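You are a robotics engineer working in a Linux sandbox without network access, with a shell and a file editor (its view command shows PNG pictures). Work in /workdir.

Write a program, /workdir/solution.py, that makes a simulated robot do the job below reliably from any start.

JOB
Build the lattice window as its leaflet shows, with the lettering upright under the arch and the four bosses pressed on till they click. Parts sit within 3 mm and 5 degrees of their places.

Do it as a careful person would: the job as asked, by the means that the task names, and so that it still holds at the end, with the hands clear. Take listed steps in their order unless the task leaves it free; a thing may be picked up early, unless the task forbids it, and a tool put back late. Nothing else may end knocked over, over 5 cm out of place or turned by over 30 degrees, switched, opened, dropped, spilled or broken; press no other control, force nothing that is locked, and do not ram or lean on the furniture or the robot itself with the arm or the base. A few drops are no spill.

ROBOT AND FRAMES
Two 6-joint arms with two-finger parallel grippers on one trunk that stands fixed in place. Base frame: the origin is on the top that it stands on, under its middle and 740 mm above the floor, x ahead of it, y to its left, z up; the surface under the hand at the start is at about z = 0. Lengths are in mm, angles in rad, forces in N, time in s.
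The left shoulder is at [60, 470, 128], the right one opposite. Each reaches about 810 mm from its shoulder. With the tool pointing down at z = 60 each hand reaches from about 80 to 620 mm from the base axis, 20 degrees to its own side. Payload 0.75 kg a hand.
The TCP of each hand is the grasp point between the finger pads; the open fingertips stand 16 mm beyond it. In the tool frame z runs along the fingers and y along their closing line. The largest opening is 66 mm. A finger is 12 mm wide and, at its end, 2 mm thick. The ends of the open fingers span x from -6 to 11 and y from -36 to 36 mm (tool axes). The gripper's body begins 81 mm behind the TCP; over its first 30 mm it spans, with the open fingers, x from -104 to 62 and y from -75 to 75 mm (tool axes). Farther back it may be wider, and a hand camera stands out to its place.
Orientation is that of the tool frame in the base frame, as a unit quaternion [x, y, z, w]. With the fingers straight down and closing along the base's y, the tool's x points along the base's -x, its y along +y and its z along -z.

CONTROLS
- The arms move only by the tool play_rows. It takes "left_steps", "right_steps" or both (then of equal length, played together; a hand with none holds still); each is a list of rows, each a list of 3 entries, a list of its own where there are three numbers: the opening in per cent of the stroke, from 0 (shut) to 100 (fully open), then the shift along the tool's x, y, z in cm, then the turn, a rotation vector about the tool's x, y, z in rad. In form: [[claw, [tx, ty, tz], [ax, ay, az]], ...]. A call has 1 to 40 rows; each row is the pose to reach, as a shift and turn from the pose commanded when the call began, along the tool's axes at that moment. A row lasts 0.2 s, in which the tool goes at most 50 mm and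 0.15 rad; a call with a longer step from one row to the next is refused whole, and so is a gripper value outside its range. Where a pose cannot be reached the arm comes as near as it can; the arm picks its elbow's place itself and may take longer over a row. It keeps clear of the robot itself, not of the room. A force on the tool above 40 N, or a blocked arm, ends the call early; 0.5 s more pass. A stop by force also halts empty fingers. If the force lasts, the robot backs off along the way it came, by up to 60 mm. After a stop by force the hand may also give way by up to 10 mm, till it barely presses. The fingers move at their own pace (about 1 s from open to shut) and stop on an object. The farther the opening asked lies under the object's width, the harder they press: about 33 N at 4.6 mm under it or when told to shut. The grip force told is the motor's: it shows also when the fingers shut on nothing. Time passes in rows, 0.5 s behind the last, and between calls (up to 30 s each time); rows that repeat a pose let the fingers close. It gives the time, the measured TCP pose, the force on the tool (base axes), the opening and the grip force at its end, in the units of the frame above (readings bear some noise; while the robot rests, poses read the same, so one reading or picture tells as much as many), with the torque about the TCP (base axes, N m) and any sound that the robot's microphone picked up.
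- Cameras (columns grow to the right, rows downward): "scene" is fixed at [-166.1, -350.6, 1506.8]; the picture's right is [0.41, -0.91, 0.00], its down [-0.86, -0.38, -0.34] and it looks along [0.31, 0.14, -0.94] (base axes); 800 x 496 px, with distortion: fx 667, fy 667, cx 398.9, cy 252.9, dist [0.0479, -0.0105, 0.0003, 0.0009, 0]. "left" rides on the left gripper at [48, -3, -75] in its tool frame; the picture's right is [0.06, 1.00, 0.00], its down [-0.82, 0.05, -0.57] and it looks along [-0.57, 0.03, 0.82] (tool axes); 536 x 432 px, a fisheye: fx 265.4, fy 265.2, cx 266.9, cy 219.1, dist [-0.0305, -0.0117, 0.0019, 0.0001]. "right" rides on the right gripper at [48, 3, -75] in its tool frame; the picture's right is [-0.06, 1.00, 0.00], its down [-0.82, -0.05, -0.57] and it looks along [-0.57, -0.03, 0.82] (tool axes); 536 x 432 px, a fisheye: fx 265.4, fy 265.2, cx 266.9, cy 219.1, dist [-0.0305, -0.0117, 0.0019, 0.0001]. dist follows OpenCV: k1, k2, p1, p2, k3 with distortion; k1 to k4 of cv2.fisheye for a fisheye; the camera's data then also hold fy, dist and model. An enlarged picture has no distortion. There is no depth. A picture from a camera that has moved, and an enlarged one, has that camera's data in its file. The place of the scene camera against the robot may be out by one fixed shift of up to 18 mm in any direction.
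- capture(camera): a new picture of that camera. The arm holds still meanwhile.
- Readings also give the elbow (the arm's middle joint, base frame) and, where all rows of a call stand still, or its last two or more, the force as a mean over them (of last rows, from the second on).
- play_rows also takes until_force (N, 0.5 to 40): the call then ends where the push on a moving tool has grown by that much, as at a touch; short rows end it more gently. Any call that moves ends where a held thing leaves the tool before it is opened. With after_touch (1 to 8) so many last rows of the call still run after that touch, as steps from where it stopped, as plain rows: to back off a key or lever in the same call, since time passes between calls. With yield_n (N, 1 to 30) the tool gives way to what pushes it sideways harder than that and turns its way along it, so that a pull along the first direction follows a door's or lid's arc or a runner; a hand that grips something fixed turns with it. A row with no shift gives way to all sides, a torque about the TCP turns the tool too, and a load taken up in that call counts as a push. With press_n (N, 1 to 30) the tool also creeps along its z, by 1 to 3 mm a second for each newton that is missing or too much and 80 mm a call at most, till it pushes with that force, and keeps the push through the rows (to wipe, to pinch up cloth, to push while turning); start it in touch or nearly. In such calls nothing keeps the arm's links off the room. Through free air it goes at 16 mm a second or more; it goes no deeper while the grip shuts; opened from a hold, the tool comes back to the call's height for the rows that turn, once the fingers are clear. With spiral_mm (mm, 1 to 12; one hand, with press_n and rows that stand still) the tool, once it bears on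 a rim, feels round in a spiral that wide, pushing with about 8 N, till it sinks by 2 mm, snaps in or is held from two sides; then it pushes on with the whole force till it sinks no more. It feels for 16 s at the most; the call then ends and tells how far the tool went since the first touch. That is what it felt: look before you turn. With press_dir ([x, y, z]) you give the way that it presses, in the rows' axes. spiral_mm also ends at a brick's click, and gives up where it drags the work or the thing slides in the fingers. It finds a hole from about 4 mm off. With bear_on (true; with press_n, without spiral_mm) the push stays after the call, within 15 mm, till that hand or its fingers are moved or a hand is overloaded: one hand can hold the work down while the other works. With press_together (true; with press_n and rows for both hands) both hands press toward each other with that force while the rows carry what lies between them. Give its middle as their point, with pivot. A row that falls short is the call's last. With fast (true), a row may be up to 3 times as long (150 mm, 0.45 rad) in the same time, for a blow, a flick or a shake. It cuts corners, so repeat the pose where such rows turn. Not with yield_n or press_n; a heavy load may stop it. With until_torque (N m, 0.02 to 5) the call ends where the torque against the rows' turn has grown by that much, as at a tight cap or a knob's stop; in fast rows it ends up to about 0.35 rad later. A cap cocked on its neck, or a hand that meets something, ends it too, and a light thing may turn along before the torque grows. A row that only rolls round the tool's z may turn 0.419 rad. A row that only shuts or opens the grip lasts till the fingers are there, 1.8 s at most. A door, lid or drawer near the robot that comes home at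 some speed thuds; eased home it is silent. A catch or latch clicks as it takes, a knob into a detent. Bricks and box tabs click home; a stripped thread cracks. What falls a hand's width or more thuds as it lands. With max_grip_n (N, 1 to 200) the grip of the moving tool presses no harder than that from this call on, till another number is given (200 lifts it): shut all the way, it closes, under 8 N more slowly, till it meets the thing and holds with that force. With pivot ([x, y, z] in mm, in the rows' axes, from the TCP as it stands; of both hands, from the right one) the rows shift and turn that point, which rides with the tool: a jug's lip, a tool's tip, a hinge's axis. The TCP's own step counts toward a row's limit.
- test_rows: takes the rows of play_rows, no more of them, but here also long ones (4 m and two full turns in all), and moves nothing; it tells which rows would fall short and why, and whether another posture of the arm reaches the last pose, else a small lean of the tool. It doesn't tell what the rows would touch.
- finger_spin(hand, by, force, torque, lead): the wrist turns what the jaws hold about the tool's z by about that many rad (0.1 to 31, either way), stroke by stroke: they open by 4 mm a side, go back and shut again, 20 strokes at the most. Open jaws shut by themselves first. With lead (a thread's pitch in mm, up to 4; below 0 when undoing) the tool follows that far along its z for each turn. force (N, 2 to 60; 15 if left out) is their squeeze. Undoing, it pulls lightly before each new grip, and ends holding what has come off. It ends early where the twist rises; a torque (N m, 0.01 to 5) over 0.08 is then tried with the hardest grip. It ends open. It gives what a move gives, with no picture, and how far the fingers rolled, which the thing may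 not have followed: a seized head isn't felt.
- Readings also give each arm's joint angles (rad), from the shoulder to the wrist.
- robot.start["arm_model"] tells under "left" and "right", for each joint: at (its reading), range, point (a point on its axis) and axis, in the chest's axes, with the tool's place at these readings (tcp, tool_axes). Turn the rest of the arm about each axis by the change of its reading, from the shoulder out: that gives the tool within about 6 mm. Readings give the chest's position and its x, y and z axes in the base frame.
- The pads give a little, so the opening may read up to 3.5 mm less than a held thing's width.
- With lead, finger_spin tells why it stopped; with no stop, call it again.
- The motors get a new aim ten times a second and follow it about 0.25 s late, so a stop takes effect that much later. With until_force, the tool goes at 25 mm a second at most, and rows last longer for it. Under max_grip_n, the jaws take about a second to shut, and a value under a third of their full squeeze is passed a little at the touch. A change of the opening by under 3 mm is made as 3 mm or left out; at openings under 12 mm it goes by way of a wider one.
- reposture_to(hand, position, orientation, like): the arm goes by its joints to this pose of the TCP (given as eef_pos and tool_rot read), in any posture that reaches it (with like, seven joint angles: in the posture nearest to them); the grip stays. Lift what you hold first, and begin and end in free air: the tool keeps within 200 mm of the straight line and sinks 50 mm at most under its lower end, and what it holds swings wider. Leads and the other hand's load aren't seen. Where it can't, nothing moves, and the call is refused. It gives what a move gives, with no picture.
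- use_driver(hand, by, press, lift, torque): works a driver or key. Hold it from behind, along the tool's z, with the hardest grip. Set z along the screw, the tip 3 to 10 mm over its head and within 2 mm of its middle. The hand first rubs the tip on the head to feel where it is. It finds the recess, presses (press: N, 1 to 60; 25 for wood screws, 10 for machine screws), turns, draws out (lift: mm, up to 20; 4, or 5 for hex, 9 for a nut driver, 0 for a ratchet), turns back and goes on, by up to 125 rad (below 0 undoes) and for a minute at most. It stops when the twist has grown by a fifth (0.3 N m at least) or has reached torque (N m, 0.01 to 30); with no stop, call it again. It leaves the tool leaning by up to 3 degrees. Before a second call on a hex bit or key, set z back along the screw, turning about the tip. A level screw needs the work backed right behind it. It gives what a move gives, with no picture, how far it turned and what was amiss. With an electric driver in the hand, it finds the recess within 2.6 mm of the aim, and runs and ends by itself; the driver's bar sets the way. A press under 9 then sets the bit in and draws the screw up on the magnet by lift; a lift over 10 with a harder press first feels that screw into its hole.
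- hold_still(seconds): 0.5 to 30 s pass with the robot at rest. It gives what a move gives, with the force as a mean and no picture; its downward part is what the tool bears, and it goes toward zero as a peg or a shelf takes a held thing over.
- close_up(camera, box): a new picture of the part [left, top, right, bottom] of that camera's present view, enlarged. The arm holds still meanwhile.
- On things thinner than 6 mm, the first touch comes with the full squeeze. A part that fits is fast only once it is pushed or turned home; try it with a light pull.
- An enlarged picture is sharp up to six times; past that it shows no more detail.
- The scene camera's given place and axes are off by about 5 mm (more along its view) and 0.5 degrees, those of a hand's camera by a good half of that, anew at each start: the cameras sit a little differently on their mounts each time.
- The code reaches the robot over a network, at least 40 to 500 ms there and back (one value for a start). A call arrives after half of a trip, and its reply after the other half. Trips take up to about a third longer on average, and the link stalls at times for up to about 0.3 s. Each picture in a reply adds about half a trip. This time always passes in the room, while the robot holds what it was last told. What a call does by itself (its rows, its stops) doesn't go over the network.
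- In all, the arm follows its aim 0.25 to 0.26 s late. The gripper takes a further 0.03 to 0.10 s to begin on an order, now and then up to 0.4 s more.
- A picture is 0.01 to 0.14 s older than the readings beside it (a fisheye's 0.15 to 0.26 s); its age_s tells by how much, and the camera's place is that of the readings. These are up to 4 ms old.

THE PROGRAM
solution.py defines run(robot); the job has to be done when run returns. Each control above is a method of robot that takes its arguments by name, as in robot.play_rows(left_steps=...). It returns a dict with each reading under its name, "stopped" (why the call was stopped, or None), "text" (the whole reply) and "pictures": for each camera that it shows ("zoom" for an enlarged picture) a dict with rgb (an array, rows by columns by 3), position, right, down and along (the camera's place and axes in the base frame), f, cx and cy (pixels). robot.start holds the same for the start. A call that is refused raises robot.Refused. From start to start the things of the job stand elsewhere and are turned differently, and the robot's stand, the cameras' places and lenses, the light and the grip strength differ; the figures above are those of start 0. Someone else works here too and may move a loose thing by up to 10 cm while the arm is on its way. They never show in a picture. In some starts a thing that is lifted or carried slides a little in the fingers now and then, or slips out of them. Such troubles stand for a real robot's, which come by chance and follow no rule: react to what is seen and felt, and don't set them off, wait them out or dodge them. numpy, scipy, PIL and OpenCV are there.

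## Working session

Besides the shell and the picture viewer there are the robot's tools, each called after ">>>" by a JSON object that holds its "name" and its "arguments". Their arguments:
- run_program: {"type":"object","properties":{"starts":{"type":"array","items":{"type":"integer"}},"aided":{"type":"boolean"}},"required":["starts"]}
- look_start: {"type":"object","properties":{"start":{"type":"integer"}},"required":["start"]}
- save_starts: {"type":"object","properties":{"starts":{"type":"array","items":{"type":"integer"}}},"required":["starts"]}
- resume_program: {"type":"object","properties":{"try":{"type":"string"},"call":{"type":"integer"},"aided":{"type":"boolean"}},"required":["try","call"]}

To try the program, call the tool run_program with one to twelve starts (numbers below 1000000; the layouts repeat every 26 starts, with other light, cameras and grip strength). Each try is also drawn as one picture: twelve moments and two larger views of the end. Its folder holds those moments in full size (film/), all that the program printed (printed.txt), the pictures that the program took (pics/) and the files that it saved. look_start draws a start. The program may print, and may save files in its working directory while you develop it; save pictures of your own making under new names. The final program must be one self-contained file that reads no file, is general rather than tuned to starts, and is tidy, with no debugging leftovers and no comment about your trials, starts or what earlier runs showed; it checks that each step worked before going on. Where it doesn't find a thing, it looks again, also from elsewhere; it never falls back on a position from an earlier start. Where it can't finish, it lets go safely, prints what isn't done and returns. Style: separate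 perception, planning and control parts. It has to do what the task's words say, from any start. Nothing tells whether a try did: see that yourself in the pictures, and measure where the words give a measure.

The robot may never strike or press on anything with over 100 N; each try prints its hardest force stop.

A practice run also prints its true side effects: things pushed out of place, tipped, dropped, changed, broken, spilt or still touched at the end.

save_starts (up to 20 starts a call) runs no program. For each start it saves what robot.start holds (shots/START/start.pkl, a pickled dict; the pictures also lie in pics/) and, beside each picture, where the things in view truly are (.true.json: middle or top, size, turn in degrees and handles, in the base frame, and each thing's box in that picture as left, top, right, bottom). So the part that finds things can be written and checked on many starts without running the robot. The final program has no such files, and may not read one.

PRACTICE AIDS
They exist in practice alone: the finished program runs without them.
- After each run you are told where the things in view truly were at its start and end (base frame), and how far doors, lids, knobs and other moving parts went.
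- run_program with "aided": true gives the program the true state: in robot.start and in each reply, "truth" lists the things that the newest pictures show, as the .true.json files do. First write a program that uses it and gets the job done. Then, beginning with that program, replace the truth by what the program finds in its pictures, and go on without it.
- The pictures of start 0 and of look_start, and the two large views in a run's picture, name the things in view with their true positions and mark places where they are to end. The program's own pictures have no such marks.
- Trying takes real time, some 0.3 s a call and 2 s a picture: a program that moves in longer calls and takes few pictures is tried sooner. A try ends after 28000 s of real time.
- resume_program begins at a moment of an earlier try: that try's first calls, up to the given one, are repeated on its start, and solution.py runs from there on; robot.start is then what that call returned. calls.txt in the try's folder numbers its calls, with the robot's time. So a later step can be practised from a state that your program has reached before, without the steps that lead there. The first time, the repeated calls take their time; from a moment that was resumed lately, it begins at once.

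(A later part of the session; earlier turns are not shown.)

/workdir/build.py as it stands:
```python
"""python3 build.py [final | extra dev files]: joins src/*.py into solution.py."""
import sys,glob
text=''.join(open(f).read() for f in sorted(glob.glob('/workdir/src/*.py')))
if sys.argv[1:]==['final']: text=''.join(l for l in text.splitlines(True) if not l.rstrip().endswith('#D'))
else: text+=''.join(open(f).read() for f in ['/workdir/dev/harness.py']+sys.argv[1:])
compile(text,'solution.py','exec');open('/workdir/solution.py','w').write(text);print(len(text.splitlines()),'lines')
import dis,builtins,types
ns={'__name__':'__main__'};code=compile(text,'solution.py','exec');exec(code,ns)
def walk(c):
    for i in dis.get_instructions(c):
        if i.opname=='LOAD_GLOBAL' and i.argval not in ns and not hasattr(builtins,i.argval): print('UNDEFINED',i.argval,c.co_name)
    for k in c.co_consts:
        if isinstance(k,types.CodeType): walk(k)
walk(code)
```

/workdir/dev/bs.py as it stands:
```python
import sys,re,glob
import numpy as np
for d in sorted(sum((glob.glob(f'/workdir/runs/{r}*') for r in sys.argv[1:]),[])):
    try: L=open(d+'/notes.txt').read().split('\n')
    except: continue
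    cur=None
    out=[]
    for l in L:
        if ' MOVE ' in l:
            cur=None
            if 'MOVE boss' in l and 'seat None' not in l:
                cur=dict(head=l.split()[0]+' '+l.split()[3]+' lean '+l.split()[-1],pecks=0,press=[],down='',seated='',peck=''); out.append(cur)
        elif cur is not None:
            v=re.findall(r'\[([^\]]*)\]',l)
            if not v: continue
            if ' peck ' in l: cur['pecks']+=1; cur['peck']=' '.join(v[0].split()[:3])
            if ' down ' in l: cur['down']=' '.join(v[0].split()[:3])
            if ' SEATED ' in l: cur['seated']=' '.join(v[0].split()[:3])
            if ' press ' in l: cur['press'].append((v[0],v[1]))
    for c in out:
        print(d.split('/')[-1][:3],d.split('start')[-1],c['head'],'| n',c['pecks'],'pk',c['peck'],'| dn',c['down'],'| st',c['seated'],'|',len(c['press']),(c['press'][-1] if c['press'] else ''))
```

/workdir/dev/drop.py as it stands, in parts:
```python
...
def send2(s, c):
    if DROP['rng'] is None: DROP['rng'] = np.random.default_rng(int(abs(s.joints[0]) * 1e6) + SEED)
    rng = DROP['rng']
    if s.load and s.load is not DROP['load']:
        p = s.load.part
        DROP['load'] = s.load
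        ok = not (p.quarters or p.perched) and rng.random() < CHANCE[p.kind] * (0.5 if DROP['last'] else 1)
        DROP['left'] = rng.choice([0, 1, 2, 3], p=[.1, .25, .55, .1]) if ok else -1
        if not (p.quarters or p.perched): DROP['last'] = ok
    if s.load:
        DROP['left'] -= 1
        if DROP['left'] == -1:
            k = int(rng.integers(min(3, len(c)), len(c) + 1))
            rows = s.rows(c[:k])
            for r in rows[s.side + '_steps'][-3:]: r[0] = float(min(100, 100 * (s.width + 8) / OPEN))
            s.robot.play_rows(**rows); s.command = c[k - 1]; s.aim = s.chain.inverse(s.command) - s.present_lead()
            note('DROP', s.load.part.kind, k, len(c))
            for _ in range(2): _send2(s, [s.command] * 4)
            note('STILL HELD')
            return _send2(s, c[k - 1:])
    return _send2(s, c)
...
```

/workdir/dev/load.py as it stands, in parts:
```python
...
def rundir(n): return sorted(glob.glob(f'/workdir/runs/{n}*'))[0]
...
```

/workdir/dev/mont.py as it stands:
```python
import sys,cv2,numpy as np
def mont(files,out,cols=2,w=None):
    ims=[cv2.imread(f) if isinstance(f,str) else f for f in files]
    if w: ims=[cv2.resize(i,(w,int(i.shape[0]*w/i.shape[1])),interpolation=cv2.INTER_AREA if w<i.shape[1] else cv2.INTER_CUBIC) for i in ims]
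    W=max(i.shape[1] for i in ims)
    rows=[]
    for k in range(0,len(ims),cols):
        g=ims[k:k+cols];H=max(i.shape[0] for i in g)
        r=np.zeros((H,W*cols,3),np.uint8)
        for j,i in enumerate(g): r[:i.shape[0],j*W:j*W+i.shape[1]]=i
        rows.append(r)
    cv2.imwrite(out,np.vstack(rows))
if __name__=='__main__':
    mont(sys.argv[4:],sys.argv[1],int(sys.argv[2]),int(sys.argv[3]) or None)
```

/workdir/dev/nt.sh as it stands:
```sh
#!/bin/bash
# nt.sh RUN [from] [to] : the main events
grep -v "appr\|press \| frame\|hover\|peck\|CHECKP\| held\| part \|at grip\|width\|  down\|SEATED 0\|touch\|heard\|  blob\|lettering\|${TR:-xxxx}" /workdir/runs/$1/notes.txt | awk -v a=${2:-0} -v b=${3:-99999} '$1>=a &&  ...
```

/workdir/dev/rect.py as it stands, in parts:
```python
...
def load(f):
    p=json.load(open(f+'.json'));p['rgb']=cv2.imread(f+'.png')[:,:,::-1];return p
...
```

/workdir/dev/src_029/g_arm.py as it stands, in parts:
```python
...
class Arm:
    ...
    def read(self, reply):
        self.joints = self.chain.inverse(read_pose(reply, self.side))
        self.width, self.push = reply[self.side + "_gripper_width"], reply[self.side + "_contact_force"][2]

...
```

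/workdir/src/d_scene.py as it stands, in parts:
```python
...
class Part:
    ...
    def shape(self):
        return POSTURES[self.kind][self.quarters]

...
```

```bash
cd /workdir/dev; python3 ins3.py 029 2>&1 | tail -20; python3 bs.py 029 2>&1 | tail -12; grep -h "TEXT\|UNSEATED" ../runs/029*/notes.txt | cut -d' ' -f2- | sed 's/[0-9.]\+/N/g' | sort | uniq -c | sort -rn | head; for d in ../runs/029*; do echo $(basename $d) $(ls $d/own | grep stock | tr -d 'stock.pl' | sort -n); done
```

```text
flowered 65 40 z drift-grip 0.21 1.54
  hover x ['-0.8: 1/2', '-0.4: 14/24', '0.0: 19/31', '0.4: 7/12', '0.8: 2/3']
  hover y ['-0.8: 1/2', '-0.4: 16/26', '0.0: 26/38', '0.4: 4/8', '0.8: 0/1']
  ok peck x [-0.7  -0.4  -0.    0.4   1.03] y [-0.7 -0.5 -0.1  0.3  0.5] drift [-0.05 -0.05 -8.52 -0.02 -0.71 -1.21]
  down x [-0.88 -0.32  0.25  0.7   1.08] y [-0.58 -0.32  0.1   0.6   0.68] fail drift [ 0.29  0.12 -4.68  0.97 -1.45 -0.5 ]
jamb 21 20 z drift-grip -0.07 1.7
  hover x ['-0.8: 1/1', '-0.4: 6/6', '0.0: 9/10', '0.4: 6/6']
  hover y ['-0.4: 7/7', '0.0: 12/13', '0.4: 3/3']
  ok peck x [-0.49 -0.21  0.2   0.51  0.69] y [-0.49 -0.3   0.    0.3   0.49] drift [ 0.14  0.06 -8.83 -0.63 -1.45 -0.58]
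  down x [-0.54 -0.32  0.4   1.    1.34] y [-0.83 -0.14  0.25  0.4   1.07] fail drift [ -0.1   0.8  -2.4   0.   -4.2 -10. ]
sill 13 10 z drift-grip -0.6 1.58
  hover x ['-0.4: 2/3', '0.0: 8/9', '0.4: 1/2']
  hover y ['-0.4: 2/3', '0.0: 8/9', '0.4: 1/2']
  ok peck x [-0.49 -0.13  0.15  0.56  0.67] y [-0.65 -0.43 -0.1   0.72  1.19] drift [ 0.2   0.05 -8.34 -1.07  1.78 -1.22]
  down x [-0.2  -0.06  0.65  1.17  1.2 ] y [-0.67 -0.27 -0.05  0.99  1.27] fail drift [-0.3   0.07 -5.93 -0.13  0.87  1.57]
lintel 11 10 z drift-grip 0.08 0.57
  hover x ['-0.8: 1/1', '-0.4: 4/4', '0.0: 4/5', '0.4: 2/2']
  hover y ['-0.4: 2/2', '0.0: 7/7', '0.4: 3/4']
  ok peck x [-0.2  -0.13  0.15  0.72  1.27] y [-0.85 -0.63 -0.35  0.29  0.47] drift [ 0.45 -0.35 -8.27 -1.01 -0.64 -0.78]
  down x [-0.47 -0.37  0.4   0.69  0.95] y [-0.99 -0.67 -0.25  0.56  0.89] fail drift [ 0.2  0.7 -3.8  4.4 -4.4  1.2]
029 61 538 left lean 0.00 | n 1 pk -0.2 0. 4.7 | dn -0.5 -0.4 0.9 | st -0.3 -0.2 0.7 | 25 (' 0.9 -0.8 0.8', '-19.0, 21.8, 18.9')
029 61 590 right lean 0.00 | n 1 pk 0.1 0.5 3.4 | dn 0.5 0.2 1.6 | st 0.9 -0.4 -0.7 | 6 ('0.1 0.8 1.8', '2.9, 2.3, 21.3')
029 61 626 right lean 0.00 | n 1 pk 0.1 0.1 3.3 | dn 0.2 0.2 1.5 | st -0.3 0.3 1. | 34 ('0.5 1. 0.9', '4.7, 3.7, 23.0')
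029 61 693 right lean 0.28 | n 1 pk -0.3 0.6 4.2 | dn -1.1 -0.9 0.2 | st 0.2 0.5 1.3 | 7 ('1. 0.2 1.3', '-0.2, -2.4, 22.7')
029 62 478 right lean 0.00 | n 1 pk -0.1 0.3 3.9 | dn -0. -0.6 1.1 | st -0.6 -0.1 1. | 8 ('-0.7 0.6 0.4', '5.4, 3.5, 19.5')
029 62 517 right lean 0.00 | n 1 pk -0.4 -0.6 1.8 | dn -0.8 -0.8 1.2 | st -0.7 -0.3 1.5 | 20 ('0.1 0.9 1.1', '-14.9, -24.4, 23.4')
029 62 588 left lean 0.00 | n 1 pk -0.9 0.1 2.8 | dn -1. -0. 0.9 | st -0.9 -0.3 -0.2 | 7 (' 0.9 -0.1 1. ', '1.1, -3.2, 21.4')
029 62 659 left lean 0.00 | n 1 pk -0.4 0.3 5.9 | dn -0.3 1.1 0.4 | st -0.3 0.1 1.6 | 9 ('0.8 0.1 0.5', '2.3, -2.2, 20.7')
029 63 514 left lean 0.00 | n 1 pk 0.5 0.6 3.3 | dn -0.5 0.7 2. | st -0.2 -0.4 -0.7 | 0 
029 63 551 right lean 0.00 | n 1 pk 0.2 -0.1 4.2 | dn 0. -0.6 1.9 | st -0. 0.4 1.4 | 7 ('0.7 1.1 0.2', '1.5, 5.7, 16.7')
029 63 593 left lean 0.15 | n 1 pk -0.3 -0.1 4. | dn -1. -0.2 1.6 | st -0.3 0.1 1.5 | 8 (' 0.1 -1.4 -0.5', '2.7, -1.3, 21.3')
029 63 633 right lean 0.28 | n 1 pk 0.8 -0.5 6.1 | dn 0.3 -0.6 1.1 | st 0. -0.8 1.5 | 19 ('3.2 0.7 0.8', '-15.8, -23.4, 16.0')
     40    TEXT heard: snap
029_start52 74 110
029_start53 72
029_start54 72 107
029_start55 74
029_start56 72 128 134
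029_start57 72
029_start58 72
029_start59 72
029_start60 74
029_start61 72 341 347
029_start62 72
029_start63 72
```

```bash
cd /workdir; cat src/g_arm.py
```

```text
# ======================================================================================
# Control
# ======================================================================================

OPEN = 66.0


class Mishap(Exception):
    """A step did not go as planned."""


@dataclass
class Load:
    """A part between the fingers: its pose in the tool's axes, and the opening at which they hold it."""
    part: Part
    pose: np.ndarray
    width: float

    @property
    def points(self):
        return apply(self.pose, underside_points(self.part.shape))

    def tool_for(self, goal, above):
        """The tool's pose at which the part hangs so far above goal."""
        return shifted(goal, above * UP) @ inv(self.pose)


class Arm:
    """Moves a tool to true poses, making up for the sag and the friction of the joints."""

    # By how much the command has to lead each joint while its angle falls, and while it rises.
    LEAD = np.array([[-4, -28, -9, -4, -4, -5], [4, 5, 8, 4, 4, 5]]) / 1000
    # How far each joint has to run for its friction to be the same each time.
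    RUN_UP = np.array([9, 18, 18, 14, 16, 18]) / 1000

    def __init__(self, robot, side):
        self.robot, self.side, self.chain = robot, side, Chain(robot.start, side)
        self.lead, self.opening, self.load, self.heard = self.LEAD.copy(), OPEN, None, ""
        self.read(robot.start)
        self.restart()

    def read(self, reply):
        self.joints = self.chain.inverse(read_pose(reply, self.side))
        self.width, self.push = reply[self.side + "_gripper_width"], reply[self.side + "_contact_force"][2]

    def restart(self):
        """Takes the measured pose for the commanded one, as the robot does after a stop."""
        self.aim, self.sense, self.command = self.joints, np.zeros(6), self.chain.forward(self.joints)

    @property
    def tool(self):
        return self.chain.tool(self.joints)

    @property
    def target(self):
        return self.chain.tool(self.aim)

    def height_over(self, goal):
        """How far the held part is above goal."""
        return (self.tool @ self.load.pose - goal)[2, 3]

    def bearing(self):
        """How far something holds the tool above its target."""
        return max(0.0, (self.tool - self.target)[2, 3])

    def clicked(self):
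        return "snap" in self.heard or "click" in self.heard

    def look(self, box=None):
        if box is None:
            picture = Picture(self.robot.capture(camera=self.side)["pictures"][self.side])
        else:
            picture = Picture(self.robot.close_up(camera=self.side, box=box)["pictures"]["zoom"])
        picture.joints, picture.pose = self.joints, self.chain.camera(self.joints)
        picture.mask_fingers(self.tool, self.width)
        return picture

    def rows(self, commands):
        twists = [twist_of(inv(self.command) @ T) for T in commands]
        claw = float(np.clip(100 * self.opening / OPEN, 0, 100))
        return {self.side + "_steps": [[claw, (t[:3] / 10).tolist(), t[3:].tolist()] for t in twists]}

    def send(self, commands):
        try:
            reply = self.robot.play_rows(**self.rows(commands))
        except self.robot.Refused as refusal:
            raise Mishap(f"a move of the {self.side} arm was refused: {refusal}") from None
        self.read(reply)
        self.command = commands[-1]
        self.heard += str(reply.get("heard", ""))
        if reply["stopped"]:
            self.restart()
        if self.load and self.width < 0.4 * self.load.width:
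            load, self.load = self.load, None
            load.part.pose = self.tool @ load.pose
            note('SLIP', load.part.pose[:3, 3])  #D
            raise Mishap(f"the {load.part.kind} slipped out of the fingers")
        if reply["stopped"]:
            raise Mishap(f"the {self.side} arm was stopped: {reply['stopped']}")

    def play(self, commands):
        """Sends rows in calls that turn by less than half a turn. Close to the robot's body it tests them first."""
        while commands:
            turns = [norm(twist_of(inv(self.command) @ T)[3:]) for T in commands[:40]]
            count = next((k for k, turn in enumerate(turns) if turn > 2.9), len(turns))
            call, commands = commands[:count], commands[count:]
            places = np.array([T[:2, 3] for T in call])
            if min(norm(places).min(), norm(places - self.chain.shoulder[:2]).min()) < 200:
                if "fall short" in self.robot.test_rows(**self.rows(call))["text"]:
                    raise Mishap(f"the {self.side} arm would meet the robot's body")
            self.send(call)

    def joints_for(self, tool):
        joints = self.chain.joints_for(tool, -0.04)
        if joints is None:
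            raise Mishap(f"the {self.side} arm does not reach")
        return joints

    def present_lead(self):
        return self.lead.mean(0) + self.sense * (self.lead[1] - self.lead[0]) / 2

    def follow(self, tools, free=True):
        """Plays one row for each pose. In free air, what the joints miss at the end improves their lead."""
        path = [self.joints_for(tool) for tool in tools]
        commands, travel = [self.command], np.zeros(6)
        for joints in path:
            self.sense = np.clip(self.sense + (joints - self.aim) / 0.002, -1, 1)
            travel += abs(joints - self.aim)
            self.aim = joints
            last = commands[-1]
            step = twist_of(inv(last) @ self.chain.forward(joints + self.present_lead()))
            count = 1 + int(max(norm(step[:3]) / 48, norm(step[3:]) / 0.145))
            commands += [last @ motion(step * (k + 1) / count) for k in range(count)]
        try:
            self.play(commands[1:])
        except Mishap:
            self.aim = self.joints
            raise
        if free and abs(self.aim - self.joints).max() > 0.07:
            self.aim, self.command = self.joints, self.chain.forward(self.joints + self.present_lead())
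            raise Mishap(f"the {self.side} arm fell short")
        for k in np.flatnonzero(free & (abs(self.sense) > 0.8) & (travel > 0.008)):
            self.improve_lead(k, 0.65 * (self.aim - self.joints)[k])

    def improve_lead(self, joint, miss):
        way = int(self.sense[joint] > 0)
        self.lead[way, joint] += miss
        usual = self.LEAD[1, joint] - self.LEAD[0, joint]
        band = np.clip(self.lead[1, joint] - self.lead[0, joint], 0.3 * usual, 1.6 * usual)
        self.lead[1 - way, joint] = self.lead[way, joint] + (-band if way else band)

    def move(self, *goals, step=35.0, free=True):
        stations = [self.target, *goals]
        self.follow([T for a, b in zip(stations, stations[1:]) for T in sweep(self.chain, a, b, step)], free)

    def rise(self, by, step=10.0):
        self.move(shifted(self.target, by * UP), step=step)

    def lower(self, by, step):
        """Goes straight down, where the hand or its load may meet something."""
        self.move(shifted(self.target, -by * UP), step=step, free=False)

    def lower_to(self, z, step):
        """Gives how far the tool stayed above this height."""
        self.lower(self.tool[2, 3] - z, step)
        for _ in range(2):
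            if self.tool[2, 3] - z > 1.5:
                self.lower(min(self.tool[2, 3] - z, 3), step)
        return self.tool[2, 3] - z

    def approach(self, goal, points, tolerance):
        """Comes down on goal, each time the same way, till the points that ride with the tool stand over their places."""
        above, there, below = (self.joints_for(shifted(goal, z * UP)) for z in (12, 0, -8))
        way = np.where(below > there, 1, -1)
        way[1] = 1
        run_up = -way * np.maximum(abs(above - there), self.RUN_UP)
        tools = [self.chain.tool(there + share * run_up) for share in (1, 1, 0.65, 0.35, 0.12, 0, 0)]
        for attempt in range(8):
            self.follow(sweep(self.chain, self.target, tools[0], 20) + tools[1:])
            miss = apply(self.tool, points) - apply(goal, points)
            note('   appr', miss[:, :2].mean(0), norm(miss[:, :2]).max(), miss[:, 2].min(), miss[:, 2].max(), (self.joints - self.aim) * 1e3)  #D
            if norm(miss[:, :2]).max() < tolerance * (1 + attempt / 5) and abs(miss[:, 2].mean()) < 2:
                break

    def press_home(self, touch, phase):
        """Bears down harder and harder from this pose on, till it clicks. Rocking the push frees what sticks."""
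        def stuck():
            note('  press', apply(self.tool, TIP) - apply(touch, TIP), LAST[0][self.side + '_contact_force'])  #D
            return not self.clicked() and (touch - self.tool)[2, 3] < 5

        while stuck() and self.push < 22 and (touch - self.target)[2, 3] < 22:
            self.lower(2.5, 2.5)
        middle = self.target
        for share in np.linspace(0, 1, 18):
            if not stuck():
                break
            aside = rot((phase + 19 * share) * UP) @ (1 + 2 * share, 0, -10 * share)
            self.move(shifted(middle, aside), step=3, free=False)

    def set_opening(self, opening):
        self.opening = opening
        self.send([self.command] * 2)

    def grasp(self, part, place, grip):
        """Shuts the fingers on a part that has this pose. They draw it into their middle."""
        self.set_opening(0)
        note('  width', self.width)  #D
        if not -4.5 < self.width - grip.width < 3:
            raise Mishap(f"the fingers missed the {part.kind}")
        miss = (inv(self.tool) @ place @ grip.tool)[:3, 3]
        self.load = Load(part, shifted(inv(grip.tool), miss * (1, 0, 1)), self.width)

    def back_off(self):
        """Lets go in the air and draws the fingers back along their length."""
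        self.load = None
        self.set_opening(max(self.opening, self.width + 15))
        self.move(self.target @ pose(-70 * UP), step=10)

    def release(self):
        """Stops bearing down, opens the fingers a little and draws them up."""
        self.load = None
        self.lower(-self.bearing(), 10)
        self.set_opening(max(self.opening, self.width + 10))
        self.rise(25, 6)
```

```bash
cd /workdir && python3 build.py && cp solution.py dev/sol_030_nodrop.py && sed -i 's/p=\[.1, .25, .55, .1\]/p=[.1, .5, .35, .05]/; s/^CHANCE = .*/CHANCE = {"long bar": .35, "flowered bar": .35, "jamb": .6, "sill": .8, "lintel": .8, "boss": .5}/' dev/drop.py && python3 build.py dev/drop.py
```

```text
2269 lines
2298 lines
```

>>> {"name": "run_program", "arguments": {"starts": [1000,1001,1002,1003,1004,1005], "aided": true}}

```text
start 1000: the program ran to its end; ended at 2507 s after 1349 calls; force stops 2, the hardest at 40 N; side effects: none; picture: runs/030_start1000/film.png
truly, at the start (base frame, mm): long lattice bar middle [226.0, 206.0, 8.0], turned 96.0 degrees; long lattice bar middle [283.0, 171.0, 8.0], turned -90.0 degrees; long lattice bar middle [106.0, 64.0, 8.0], turned -103.0 degrees; flowered lattice bar middle [237.0, -273.0, 8.0], turned -162.0 degrees; flowered lattice bar middle [177.0, -49.0, 8.0], turned 92.0 degrees; flowered lattice bar middle [216.0, -380.0, 8.0], turned 171.0 degrees; flowered lattice bar middle [282.0, -430.0, 8.0], turned -4.0 degrees; window jamb middle [300.0, -476.0, 8.0], turned -3.0 degrees; window jamb middle [244.0, -617.0, 8.0], turned -25.0 degrees; window sill middle [355.0, 258.0, 8.0], turned 104.0 degrees; arched lintel middle [443.0, 233.0, 8.0], turned -89.0 degrees; corner boss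 middle [440.0, -331.0, 8.0], turned -99.0 degrees; corner boss middle [457.0, -138.0, 8.0], turned 63.0 degrees; corner boss middle [469.0, -78.0, 8.0], turned -1.0 degrees; window frame middle [320.0, -100.0, 24.0], turned -90.0 degrees; window leaflet middle [624.0, -152.0, 133.0], turned -91.0 degrees
truly, at the end (base frame, mm): long lattice bar middle [320.0, -100.0, 14.0], turned 90.0 degrees; long lattice bar middle [282.0, -100.0, 14.0], turned -90.0 degrees; long lattice bar middle [358.0, -100.0, 14.0], turned -90.0 degrees; flowered lattice bar middle [320.0, -156.0, 14.0], turned 180.0 degrees; flowered lattice bar middle [321.0, -42.0, 14.0], turned 0.0 degrees; flowered lattice bar middle [320.0, -81.0, 14.0], turned 180.0 degrees; flowered lattice bar middle [321.0, -119.0, 14.0], turned 0.0 degrees; window jamb middle [320.0, -202.0, 30.0], turned 0.0 degrees; window jamb middle [320.0, 3.0, 30.0], turned 0.0 degrees; window sill middle [236.0, -100.0, 30.0], turned -90.0 degrees; arched lintel middle [417.0, -99.0, 30.0], turned -90.0 degrees; corner boss middle [237.0, 3.0, 47.0], turned -90.0 degrees; corner boss middle [236.0, -203.0, 47.0], turned 1.0 degrees; corner boss middle [404.0, -203.0, 47.0], turned -159.0 degrees; corner boss middle [405.0, 3.0, 47.0], turned 70.0 degrees; window frame middle [321.0, -100.0, 24.0], turned -90.0 degrees
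Trying again, since the long bar slipped out of the fingers.
Trying again, since the long bar slipped out of the fingers.
Trying again, since the flowered bar slipped out of the fingers.
Trying again, since the jamb slipped out of the fingers.
Trying again, since the sill slipped out of the fingers.
Trying again, since the lintel slipped out of the fingers.
Trying again, since the lintel slipped out of the fingers.
Trying again, since the boss slipped out of the fingers.
Trying again, since the boss slipped out of the fingers.
Trying again, since the boss slipped out of the fingers.
Trying again, since the boss slipped out of the fingers.
The window is built.

start 1001: the program ran to its end; ended at 1962 s after 966 calls; force stops 0; side effects: none; picture: runs/030_start1001/film.png
truly, at the start (base frame, mm): long lattice bar middle [62.0, 208.0, 8.0], turned 147.0 degrees; long lattice bar middle [246.0, 264.0, 8.0], turned -64.0 degrees; long lattice bar middle [322.0, 290.0, 8.0], turned -90.0 degrees; flowered lattice bar middle [305.0, -165.0, 8.0], turned 10.0 degrees; flowered lattice bar middle [124.0, -91.0, 8.0], turned 25.0 degrees; flowered lattice bar middle [516.0, -475.0, 8.0], turned 167.0 degrees; flowered lattice bar middle [194.0, -227.0, 8.0], turned -174.0 degrees; window jamb middle [269.0, -369.0, 8.0], turned -176.0 degrees; window jamb middle [298.0, -436.0, 8.0], turned -4.0 degrees; window sill middle [363.0, 274.0, 8.0], turned -89.0 degrees; arched lintel middle [509.0, 331.0, 8.0], turned 68.0 degrees; corner boss middle [190.0, -16.0, 8.0], turned 171.0 degrees; corner boss middle [533.0, -390.0, 8.0], turned -156.0 degrees; corner boss middle [398.0, -252.0, 8.0], turned -1.0 degrees; corner boss middle [446.0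, -166.0, 8.0], turned 52.0 degrees; window frame middle [320.0, 0.0, 24.0], turned -90.0 degrees
truly, at the end (base frame, mm): long lattice bar middle [320.0, 0.0, 14.0], turned 90.0 degrees; long lattice bar middle [358.0, 0.0, 14.0], turned 90.0 degrees; long lattice bar middle [282.0, 0.0, 14.0], turned -90.0 degrees; flowered lattice bar middle [320.0, -19.0, 14.0], turned 0.0 degrees; flowered lattice bar middle [321.0, 19.0, 14.0], turned 0.0 degrees; flowered lattice bar middle [321.0, -57.0, 14.0], turned 180.0 degrees; flowered lattice bar middle [321.0, 56.0, 14.0], turned -180.0 degrees; window jamb middle [321.0, 103.0, 30.0], turned 0.0 degrees; window jamb middle [321.0, -103.0, 30.0], turned 0.0 degrees; window sill middle [236.0, 1.0, 30.0], turned -90.0 degrees; arched lintel middle [417.0, 0.0, 30.0], turned -90.0 degrees; corner boss middle [404.0, 103.0, 47.0], turned 158.0 degrees; corner boss middle [236.0, -103.0, 47.0], turned -91.0 degrees; corner boss middle [404.0, -103.0, 47.0], turned -25.0 degrees; corner boss middle [236.0, 103.0, 47.0], turned 179.0 degrees
Trying again, since the long bar slipped out of the fingers.
Trying again, since the long bar slipped out of the fingers.
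Trying again, since the flowered bar slipped out of the fingers.
Trying again, since the jamb slipped out of the fingers.
Trying again, since the sill slipped out of the fingers.
Trying again, since the lintel slipped out of the fingers.
Trying again, since the lintel slipped out of the fingers.
Trying again, since the boss slipped out of the fingers.
Trying again, since the boss slipped out of the fingers.
Trying again, since the boss slipped out of the fingers.
The window is built.

start 1002: the program ran to its end; ended at 2069 s after 1059 calls; force stops 0; side effects: none; picture: runs/030_start1002/film.png
truly, at the start (base frame, mm): long lattice bar middle [68.0, 298.0, 8.0], turned 53.0 degrees; long lattice bar middle [257.0, 332.0, 8.0], turned -75.0 degrees; long lattice bar middle [142.0, 13.0, 8.0], turned -72.0 degrees; flowered lattice bar middle [255.0, -182.0, 8.0], turned -170.0 degrees; flowered lattice bar middle [278.0, -253.0, 8.0], turned -4.0 degrees; flowered lattice bar middle [532.0, -292.0, 8.0], turned 13.0 degrees; flowered lattice bar middle [570.0, -403.0, 8.0], turned -152.0 degrees; window jamb middle [201.0, -335.0, 8.0], turned 19.0 degrees; window jamb middle [299.0, -414.0, 8.0], turned 2.0 degrees; window sill middle [341.0, 371.0, 8.0], turned 95.0 degrees; arched lintel middle [446.0, 379.0, 8.0], turned -98.0 degrees; corner boss middle [479.0, 12.0, 8.0], turned 57.0 degrees; corner boss middle [465.0, -143.0, 8.0], turned 49.0 degrees; corner boss middle [97.0, -174.0, 8.0], turned 156.0 degrees; corner boss middle [439.0, -221.0, 8.0], turned -89.0 degrees; window frame middle [320.0, 0.0, 24.0], turned -90.0 degrees
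truly, at the end (base frame, mm): long lattice bar middle [358.0, -1.0, 14.0], turned 90.0 degrees; long lattice bar middle [320.0, -1.0, 14.0], turned -90.0 degrees; long lattice bar middle [283.0, -1.0, 14.0], turned -90.0 degrees; flowered lattice bar middle [320.0, -58.0, 14.0], turned 180.0 degrees; flowered lattice bar middle [320.0, -20.0, 14.0], turned 0.0 degrees; flowered lattice bar middle [320.0, 19.0, 14.0], turned 0.0 degrees; flowered lattice bar middle [321.0, 56.0, 14.0], turned 180.0 degrees; window jamb middle [320.0, 102.0, 30.0], turned 180.0 degrees; window jamb middle [319.0, -104.0, 30.0], turned 0.0 degrees; window sill middle [235.0, -1.0, 30.0], turned -90.0 degrees; arched lintel middle [416.0, -2.0, 30.0], turned -91.0 degrees; corner boss middle [404.0, 102.0, 47.0], turned 67.0 degrees; corner boss middle [236.0, 103.0, 47.0], turned 92.0 degrees; corner boss middle [404.0, -104.0, 47.0], turned 129.0 degrees; corner boss middle [236.0, -103.0, 47.0], turned -90.0 degrees
Trying again, since the long bar slipped out of the fingers.
Trying again, since the long bar slipped out of the fingers.
Trying again, since the flowered bar slipped out of the fingers.
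Trying again, since the flowered bar slipped out of the fingers.
Trying again, since the flowered bar slipped out of the fingers.
Trying again, since the jamb slipped out of the fingers.
Trying again, since the jamb slipped out of the fingers.
Trying again, since the jamb slipped out of the fingers.
Trying again, since the boss slipped out of the fingers.
Trying again, since the boss slipped out of the fingers.
The window is built.

start 1003: the program ran to its end; ended at 4156 s after 2184 calls; force stops 0; side effects: none; picture: runs/030_start1003/film.png
truly, at the start (base frame, mm): long lattice bar middle [219.0, 384.0, 8.0], turned -77.0 degrees; long lattice bar middle [276.0, 409.0, 8.0], turned -89.0 degrees; long lattice bar middle [101.0, 269.0, 8.0], turned 84.0 degrees; flowered lattice bar middle [152.0, 42.0, 8.0], turned 79.0 degrees; flowered lattice bar middle [302.0, -107.0, 8.0], turned 144.0 degrees; flowered lattice bar middle [479.0, -326.0, 8.0], turned -16.0 degrees; flowered lattice bar middle [367.0, -215.0, 8.0], turned 2.0 degrees; window jamb middle [102.0, -251.0, 8.0], turned -131.0 degrees; window jamb middle [371.0, -451.0, 8.0], turned -141.0 degrees; window sill middle [371.0, 378.0, 8.0], turned -90.0 degrees; arched lintel middle [509.0, 400.0, 8.0], turned -84.0 degrees; corner boss middle [448.0, 167.0, 8.0], turned 168.0 degrees; corner boss middle [453.0, 80.0, 8.0], turned 124.0 degrees; corner boss middle [602.0, -221.0, 8.0], turned -172.0 degrees; corner boss middle [427.0, -110.0, 8.0], turned -160.0 degrees; window frame middle [320.0, 100.0, 24.0], turned -90.0 degrees
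truly, at the end (base frame, mm): long lattice bar middle [358.0, 99.0, 14.0], turned -90.0 degrees; long lattice bar middle [320.0, 99.0, 14.0], turned -90.0 degrees; long lattice bar middle [282.0, 99.0, 14.0], turned 90.0 degrees; flowered lattice bar middle [319.0, 156.0, 14.0], turned -180.0 degrees; flowered lattice bar middle [319.0, 119.0, 14.0], turned -180.0 degrees; flowered lattice bar middle [320.0, 81.0, 14.0], turned -180.0 degrees; flowered lattice bar middle [320.0, 42.0, 14.0], turned 0.0 degrees; window jamb middle [321.0, -3.0, 30.0], turned -180.0 degrees; window jamb middle [319.0, 202.0, 30.0], turned -180.0 degrees; window sill middle [236.0, 99.0, 30.0], turned -90.0 degrees; arched lintel middle [416.0, 99.0, 30.0], turned -90.0 degrees; corner boss middle [448.0, 167.0, 8.0], turned 168.0 degrees; corner boss middle [427.0, 334.0, 8.0], turned 132.0 degrees; corner boss middle [602.0, -221.0, 8.0], turned -172.0 degrees; corner boss middle [236.0, -4.0, 47.0], turned -134.0 degrees; window frame middle [320.0, 99.0, 24.0], turned -90.0 degrees
Trying again, since the flowered bar slipped out of the fingers.
Trying again, since the flowered bar slipped out of the fingers.
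Trying again, since the jamb slipped out of the fingers.
Trying again, since the jamb slipped out of the fingers.
Trying again, since the jamb slipped out of the fingers.
Trying again, since the jamb slipped out of the fingers.
Trying again, since the boss slipped out of the fingers.
Trying again, since the boss slipped out of the fingers.
The window is not finished: too many tries with a boss failed; not in place: 3 x boss.

start 1004: the program ran to its end; ended at 1827 s after 917 calls; force stops 0; side effects: none; picture: runs/030_start1004/film.png
truly, at the start (base frame, mm): long lattice bar middle [116.0, 239.0, 8.0], turned 33.0 degrees; long lattice bar middle [245.0, 262.0, 8.0], turned -81.0 degrees; long lattice bar middle [309.0, 242.0, 8.0], turned -95.0 degrees; flowered lattice bar middle [305.0, -190.0, 8.0], turned 0.0 degrees; flowered lattice bar middle [477.0, -60.0, 8.0], turned 89.0 degrees; flowered lattice bar middle [309.0, -159.0, 8.0], turned 3.0 degrees; flowered lattice bar middle [260.0, -316.0, 8.0], turned 4.0 degrees; window jamb middle [316.0, -371.0, 8.0], turned -3.0 degrees; window jamb middle [385.0, -464.0, 8.0], turned -178.0 degrees; window sill middle [381.0, 312.0, 8.0], turned -97.0 degrees; arched lintel middle [492.0, 364.0, 8.0], turned -83.0 degrees; corner boss middle [367.0, -230.0, 8.0], turned -23.0 degrees; corner boss middle [258.0, -276.0, 8.0], turned 97.0 degrees; corner boss middle [98.0, -38.0, 8.0], turned 17.0 degrees; corner boss middle [511.0, -287.0, 8.0], turned 4.0 degrees; window frame middle [320.0, 0.0, 24.0], turned -90.0 degrees
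truly, at the end (base frame, mm): long lattice bar middle [283.0, 1.0, 14.0], turned 90.0 degrees; long lattice bar middle [359.0, 0.0, 14.0], turned -90.0 degrees; long lattice bar middle [321.0, 0.0, 14.0], turned -90.0 degrees; flowered lattice bar middle [321.0, -56.0, 14.0], turned -1.0 degrees; flowered lattice bar middle [321.0, 58.0, 14.0], turned 0.0 degrees; flowered lattice bar middle [321.0, -19.0, 14.0], turned 0.0 degrees; flowered lattice bar middle [321.0, 20.0, 14.0], turned 0.0 degrees; window jamb middle [320.0, -276.0, 14.0], turned 26.0 degrees; window jamb middle [321.0, -103.0, 30.0], turned 180.0 degrees; window sill middle [381.0, 312.0, 8.0], turned -97.0 degrees; arched lintel middle [492.0, 364.0, 8.0], turned -83.0 degrees; corner boss middle [367.0, -229.0, 8.0], turned -23.0 degrees; corner boss middle [258.0, -275.0, 8.0], turned 97.0 degrees; corner boss middle [98.0, -38.0, 8.0], turned 17.0 degrees; corner boss middle [511.0, -287.0, 8.0], turned 4.0 degrees
Trying again, since the long bar slipped out of the fingers.
Trying again, since the long bar slipped out of the fingers.
Trying again, since the long bar slipped out of the fingers.
Trying again, since the flowered bar slipped out of the fingers.
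Trying again, since the jamb slipped out of the fingers.
Trying again, since the jamb slipped out of the fingers.
Trying again, since the jamb slipped out of the fingers.
Trying again, since the jamb slipped out of the fingers.
The window is not finished: no jamb lies within reach; not in place: 1 x jamb, 1 x sill, 1 x lintel, 4 x boss.

start 1005: the program ran to its end; ended at 1950 s after 1106 calls; force stops 0; side effects: none; picture: runs/030_start1005/film.png
truly, at the start (base frame, mm): long lattice bar middle [103.0, 133.0, 8.0], turned -123.0 degrees; long lattice bar middle [251.0, 251.0, 8.0], turned -98.0 degrees; long lattice bar middle [297.0, 313.0, 8.0], turned -92.0 degrees; flowered lattice bar middle [480.0, 12.0, 8.0], turned 95.0 degrees; flowered lattice bar middle [228.0, -213.0, 8.0], turned 15.0 degrees; flowered lattice bar middle [250.0, -273.0, 8.0], turned 5.0 degrees; flowered lattice bar middle [282.0, -346.0, 8.0], turned 166.0 degrees; window jamb middle [283.0, -550.0, 8.0], turned 141.0 degrees; window jamb middle [313.0, -434.0, 8.0], turned -8.0 degrees; window sill middle [375.0, 397.0, 8.0], turned 84.0 degrees; arched lintel middle [484.0, 267.0, 8.0], turned -92.0 degrees; corner boss middle [279.0, -151.0, 8.0], turned -86.0 degrees; corner boss middle [436.0, -233.0, 8.0], turned 25.0 degrees; corner boss middle [532.0, -401.0, 8.0], turned -94.0 degrees; corner boss middle [385.0, -169.0, 8.0], turned 58.0 degrees; window frame middle [320.0, 0.0, 24.0], turned -90.0 degrees
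truly, at the end (base frame, mm): long lattice bar middle [321.0, 0.0, 14.0], turned -90.0 degrees; long lattice bar middle [283.0, 0.0, 14.0], turned -90.0 degrees; long lattice bar middle [359.0, 0.0, 14.0], turned -90.0 degrees; flowered lattice bar middle [321.0, 57.0, 14.0], turned -180.0 degrees; flowered lattice bar middle [321.0, -19.0, 14.0], turned 0.0 degrees; flowered lattice bar middle [321.0, 20.0, 14.0], turned 0.0 degrees; flowered lattice bar middle [321.0, -57.0, 14.0], turned -180.0 degrees; window jamb middle [321.0, 103.0, 30.0], turned 1.0 degrees; window jamb middle [321.0, -102.0, 30.0], turned 0.0 degrees; window sill middle [237.0, -1.0, 30.0], turned -90.0 degrees; arched lintel middle [417.0, 2.0, 30.0], turned -90.0 degrees; corner boss middle [404.0, 104.0, 47.0], turned -48.0 degrees; corner boss middle [237.0, -103.0, 47.0], turned 45.0 degrees; corner boss middle [405.0, -102.0, 47.0], turned -65.0 degrees; corner boss middle [236.0, 103.0, 47.0], turned 90.0 degrees
Trying again, since the flowered bar is not where it was.
Trying again, since the jamb slipped out of the fingers.
Trying again, since the jamb slipped out of the fingers.
Trying again, since the jamb slipped out of the fingers.
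Trying again, since the jamb slipped out of the fingers.
Trying again, since the boss slipped out of the fingers.
Trying again, since the lintel slipped out of the fingers.
Trying again, since the boss slipped out of the fingers.
Trying again, since the boss slipped out of the fingers.
Trying again, since the boss slipped out of the fingers.
The window is built.
```

```bash
cd /workdir && python3 build.py; dev/nt.sh 030_start1003 | awk '/MOVE sill/{p=1} p' | head -32 | cut -c1-120; echo; dev/nt.sh 030_start1004 | tail -14 | cut -c1-140; grep blob runs/030_start1004/notes.txt | tail -5; grep -B6 "TEXT stopped.*force" runs/030_start1000/notes.txt | cut -c1-150 | head -24
```

```text
2269 lines
1011 MOVE sill left 0.20 s0 from [365.9 390.6] to [229.1 112.4] grip 0.00 0.00
1014 MOVE sill left 0.15 s0 from [365.5 390.8] to [229.1 112.4] grip 0.00 0.00
1046 MOVE boss left 0.16 sNone from [445.7 91.3] to [400.4 301.1] grip 0.00 0.00
1055 DROP boss 4 4
1056 SLIP [447.1 89. 68.9]
1056 MISHAP the boss slipped out of the fingers
1066   TRUE corner boss [453.0, 79.0, 8.0] 117.00 tilt 0
1066   FOUND [('boss', 0, 0.76, [447.0, 91.0, 0.0], 121)]
1072   TRUE corner boss [453.0, 79.0, 8.0] 117.00 tilt 0
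1072   FOUND [('boss', 0, 0.69, [447.0, 91.0, 0.0], 0)]
1073 MOVE boss left 0.19 sNone from [446.8 90.8] to [400.4 301.1] grip 0.00 0.00
1090 MOVE lintel left 0.16 s0 from [490.6 410.5] to [397.1 111.4] grip 0.00 0.00
1116 MOVE boss right 0.14 s2 from [418.8 -98.1] to [228.5 9.4] grip 0.00 0.00
1154 MOVE boss left 0.14 s0 from [399.3 300.3] to [229.7 215.4] grip 0.00 0.00
1165 DROP boss 10 12
1166 SLIP [233.6 217.8 80.1]
1166 MISHAP the boss slipped out of the fingers
1176   TRUE corner boss [288.0, 230.0, 8.0] -137.00 tilt 153
1176   FOUND [('boss', 2, 0.64, [283.0, 242.0, 0.0], 176)]
1182   TRUE corner boss [288.0, 230.0, 8.0] -137.00 tilt 153
1182   FOUND [('boss', 2, 0.74, [283.0, 242.0, 0.0], 178)]
1183 MOVE boss left 0.65 sNone from [282.7 242.3] to [316.3 323.3] grip -0.00 0.10
1207   TRUE corner boss [330.0, 309.0, 11.0] -68.00 tilt 90
1207   FOUND [('boss', 1, 0.73, [325.0, 321.0, 0.0], -69)]
1213   TRUE corner boss [330.0, 309.0, 11.0] -68.00 tilt 90
1213   FOUND [('boss', 1, 0.71, [331.0, 324.0, 0.0], 112)]
1214 MOVE boss left 0.35 sNone from [331.2 324.1] to [362.9 330.3] grip -0.00 0.10
1241   TRUE corner boss [379.0, 327.0, 8.0] -175.00 tilt 153
1241   FOUND [('boss', 2, 0.94, [373.0, 338.0, 0.0], 77)]
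1247   TRUE corner boss [379.0, 327.0, 8.0] -175.00 tilt 153
1247   FOUND [('boss', 2, 0.96, [373.0, 339.0, 0.0], 74)]
1248 MOVE boss left 0.34 sNone from [373.1 339. ] to [364.6 331. ] grip -0.00 0.10

699   TRUE window jamb [320.0, -276.0, 14.0] 26.00 tilt 38
699   FOUND []
765   TRUE window jamb [320.0, -276.0, 14.0] 26.00 tilt 38
765   FOUND [('jamb', 0, 0.54, [339.0, -273.0, 0.0], 26)]
772   TRUE window jamb [320.0, -276.0, 14.0] 26.00 tilt 38
772   FOUND []
837   TRUE window jamb [320.0, -276.0, 14.0] 26.00 tilt 38
837   FOUND [('jamb', 0, 0.54, [338.0, -273.0, 0.0], 26)]
844   TRUE window jamb [320.0, -276.0, 14.0] 26.00 tilt 38
844   FOUND []
909   TRUE window jamb [320.0, -276.0, 14.0] 26.00 tilt 38
909   FOUND [('jamb', 0, 0.54, [338.0, -273.0, 0.0], 27)]
916   TRUE window jamb [320.0, -276.0, 14.0] 26.00 tilt 38
916   FOUND []
772   blob jamb 2 0.41 [ 335.3 -268.1 0. ] 195.89
837   blob jamb 0 0.54 [ 338.3 -273.2 0. ] 195.96
844   blob jamb 2 0.40 [ 335. -268.2 0. ] 195.93
909   blob jamb 0 0.54 [ 338.4 -272.9 0. ] 196.84
916   blob jamb 2 0.39 [ 334.8 -268.4 0. ] 196.84
1198   press [0.7 0.4 2.1] [-19.3, -26.7, 12.0]
1199   press [0.7 0.5 2.1] [-12.9, -20.5, 15.0]
1200   press [0.5 0.6 2.5] [8.9, 11.8, 9.7]
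1201   press [0.3 0.5 2.5] [10.0, 14.4, 9.6]
1202   press [0.5 0.6 2.3] [-7.2, -6.8, 9.9]
1203   press [0.8 0.6 2.2] [-18.7, -24.3, 13.7]
1204    TEXT stopped in row 2 (right hand): the force on the tool passed its limit at 40 N (the readings are from after the stop); the commanded pose 
--
1228   press [0.4 0.9 1.8] [-20.9, -28.0, 13.2]
1229   press [0.4 1.1 1.9] [2.8, 2.1, 19.9]
1230   press [0.3 1. 2.1] [10.2, 10.9, 10.6]
1231   press [ 0.2 -0.1 2.2] [8.9, 12.6, 10.4]
1232   press [0.8 0.3 1.5] [-17.1, -22.5, 12.6]
1233   press [0.9 0.3 1.5] [-21.3, -27.8, 14.2]
1234    TEXT stopped in row 3 (right hand): the force on the tool passed its limit at 40 N (the readings are from after the stop); the commanded pose 
```

```bash
cd /workdir; grep "TRUE\|MOVE" runs/030_start1003/notes.txt | awk '$1>1180' | awk '{if($2=="TRUE") s=$5 $6 $7" yaw "$8" tilt "$10; else print $1,s,"->",$3,$4,$(NF-1),$NF}' | head -16; awk '$1>=1214 && $1<=1232' runs/030_start1003/notes.txt | cut -c1-130; cd dev; python3 - <<'E'
exec(open("/workdir/dev/load.py").read())
d=rundir('030_start1003');ims=[]
cs=[c for c in sorted(int(os.path.basename(f)[:-4]) for f in glob.glob(d+'/own/*.png')) if 1214<=c<=1232];print(cs)
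for c in cs:
    im=cv2.imread(f'{d}/own/{c}.png');h,w=im.shape[:2]
    ims.append(cv2.resize(im[40:280,148:388] if w==536 and h==432 else im,(480,480)))
d=rundir('030_start1004')
for c in (769,772): 
    if os.path.exists(f'{d}/own/{c}.png'): ims.append(cv2.resize(cv2.imread(f'{d}/own/{c}.png')[0:260,138:398],(480,480)))
mont(ims,'/workdir/dev/a.jpg',3,480)
E
```

```text
1183 [288.0,230.0,8.0] yaw -137.00 tilt 153 -> boss left -0.00 0.10
1214 [330.0,309.0,11.0] yaw -68.00 tilt 90 -> boss left -0.00 0.10
1248 [379.0,327.0,8.0] yaw -175.00 tilt 153 -> boss left -0.00 0.10
1279 [377.0,323.0,11.0] yaw 113.00 tilt 90 -> boss left -0.00 0.10
1312 [425.0,333.0,8.0] yaw -133.00 tilt 153 -> boss left -0.00 0.10
1343 [421.0,331.0,11.0] yaw 112.00 tilt 90 -> boss left -0.00 0.10
1377 [428.0,335.0,8.0] yaw -144.00 tilt 180 -> boss left -0.00 0.10
1408 [422.0,326.0,8.0] yaw 125.00 tilt 153 -> boss left -0.00 0.10
1439 [424.0,330.0,11.0] yaw 114.00 tilt 90 -> boss left -0.00 0.10
1473 [425.0,333.0,8.0] yaw -1.00 tilt 153 -> boss left -0.00 0.10
1505 [421.0,331.0,11.0] yaw 114.00 tilt 90 -> boss left -0.00 0.10
1538 [425.0,333.0,8.0] yaw -1.00 tilt 153 -> boss left -0.00 0.10
1570 [422.0,331.0,11.0] yaw 112.00 tilt 90 -> boss left -0.00 0.10
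1603 [425.0,334.0,8.0] yaw -2.00 tilt 153 -> boss left -0.00 0.10
1635 [423.0,331.0,11.0] yaw 112.00 tilt 90 -> boss left -0.00 0.10
1668 [425.0,333.0,8.0] yaw -1.00 tilt 153 -> boss left -0.00 0.10
1214 CHECKPOINT t 2189.50 cpu 223.51
1214 MOVE boss left 0.35 seat None from [331.2 324.1] to [362.9 330.3] grip -0.00 0.10
1216   part 0.65 97.00 [ 0.3 0.2 0.7 -0. 0. 5.4]
1217    appr [ 1.2 -1.2] 1.78 -0.05 0.08 [ 0.6 3.5 -4.9 2.1 0.1 1.5]
1218    appr [ 0.4 -0.1] 0.64 0.88 1.25 [ 0.9 -4.7 1.5 -2.2 -2.9 4.4]
1219   part 0.60 99.00 [ 0.1 -0.7 -0.8 -0.9 0. 0.6]
1220   at grip [ 0.2 0. 0.2 -1.7 -4.9 0.8]
1221   width 20.10
1223   held 0.60 0.60 55.00 [ 0.2 0.1 0.1 -8. -0.1 -3.2]
1227   held 0.55 0.30 55.00 [ 0.3 -0.1 0. -7.4 0. -0.5]
1228    appr [0.5 0.5] 0.71 0.60 0.66 [-0.1 -1.2 -2.2 -1.4 1.8 -1.8]
[1216, 1219, 1223, 1227]
```

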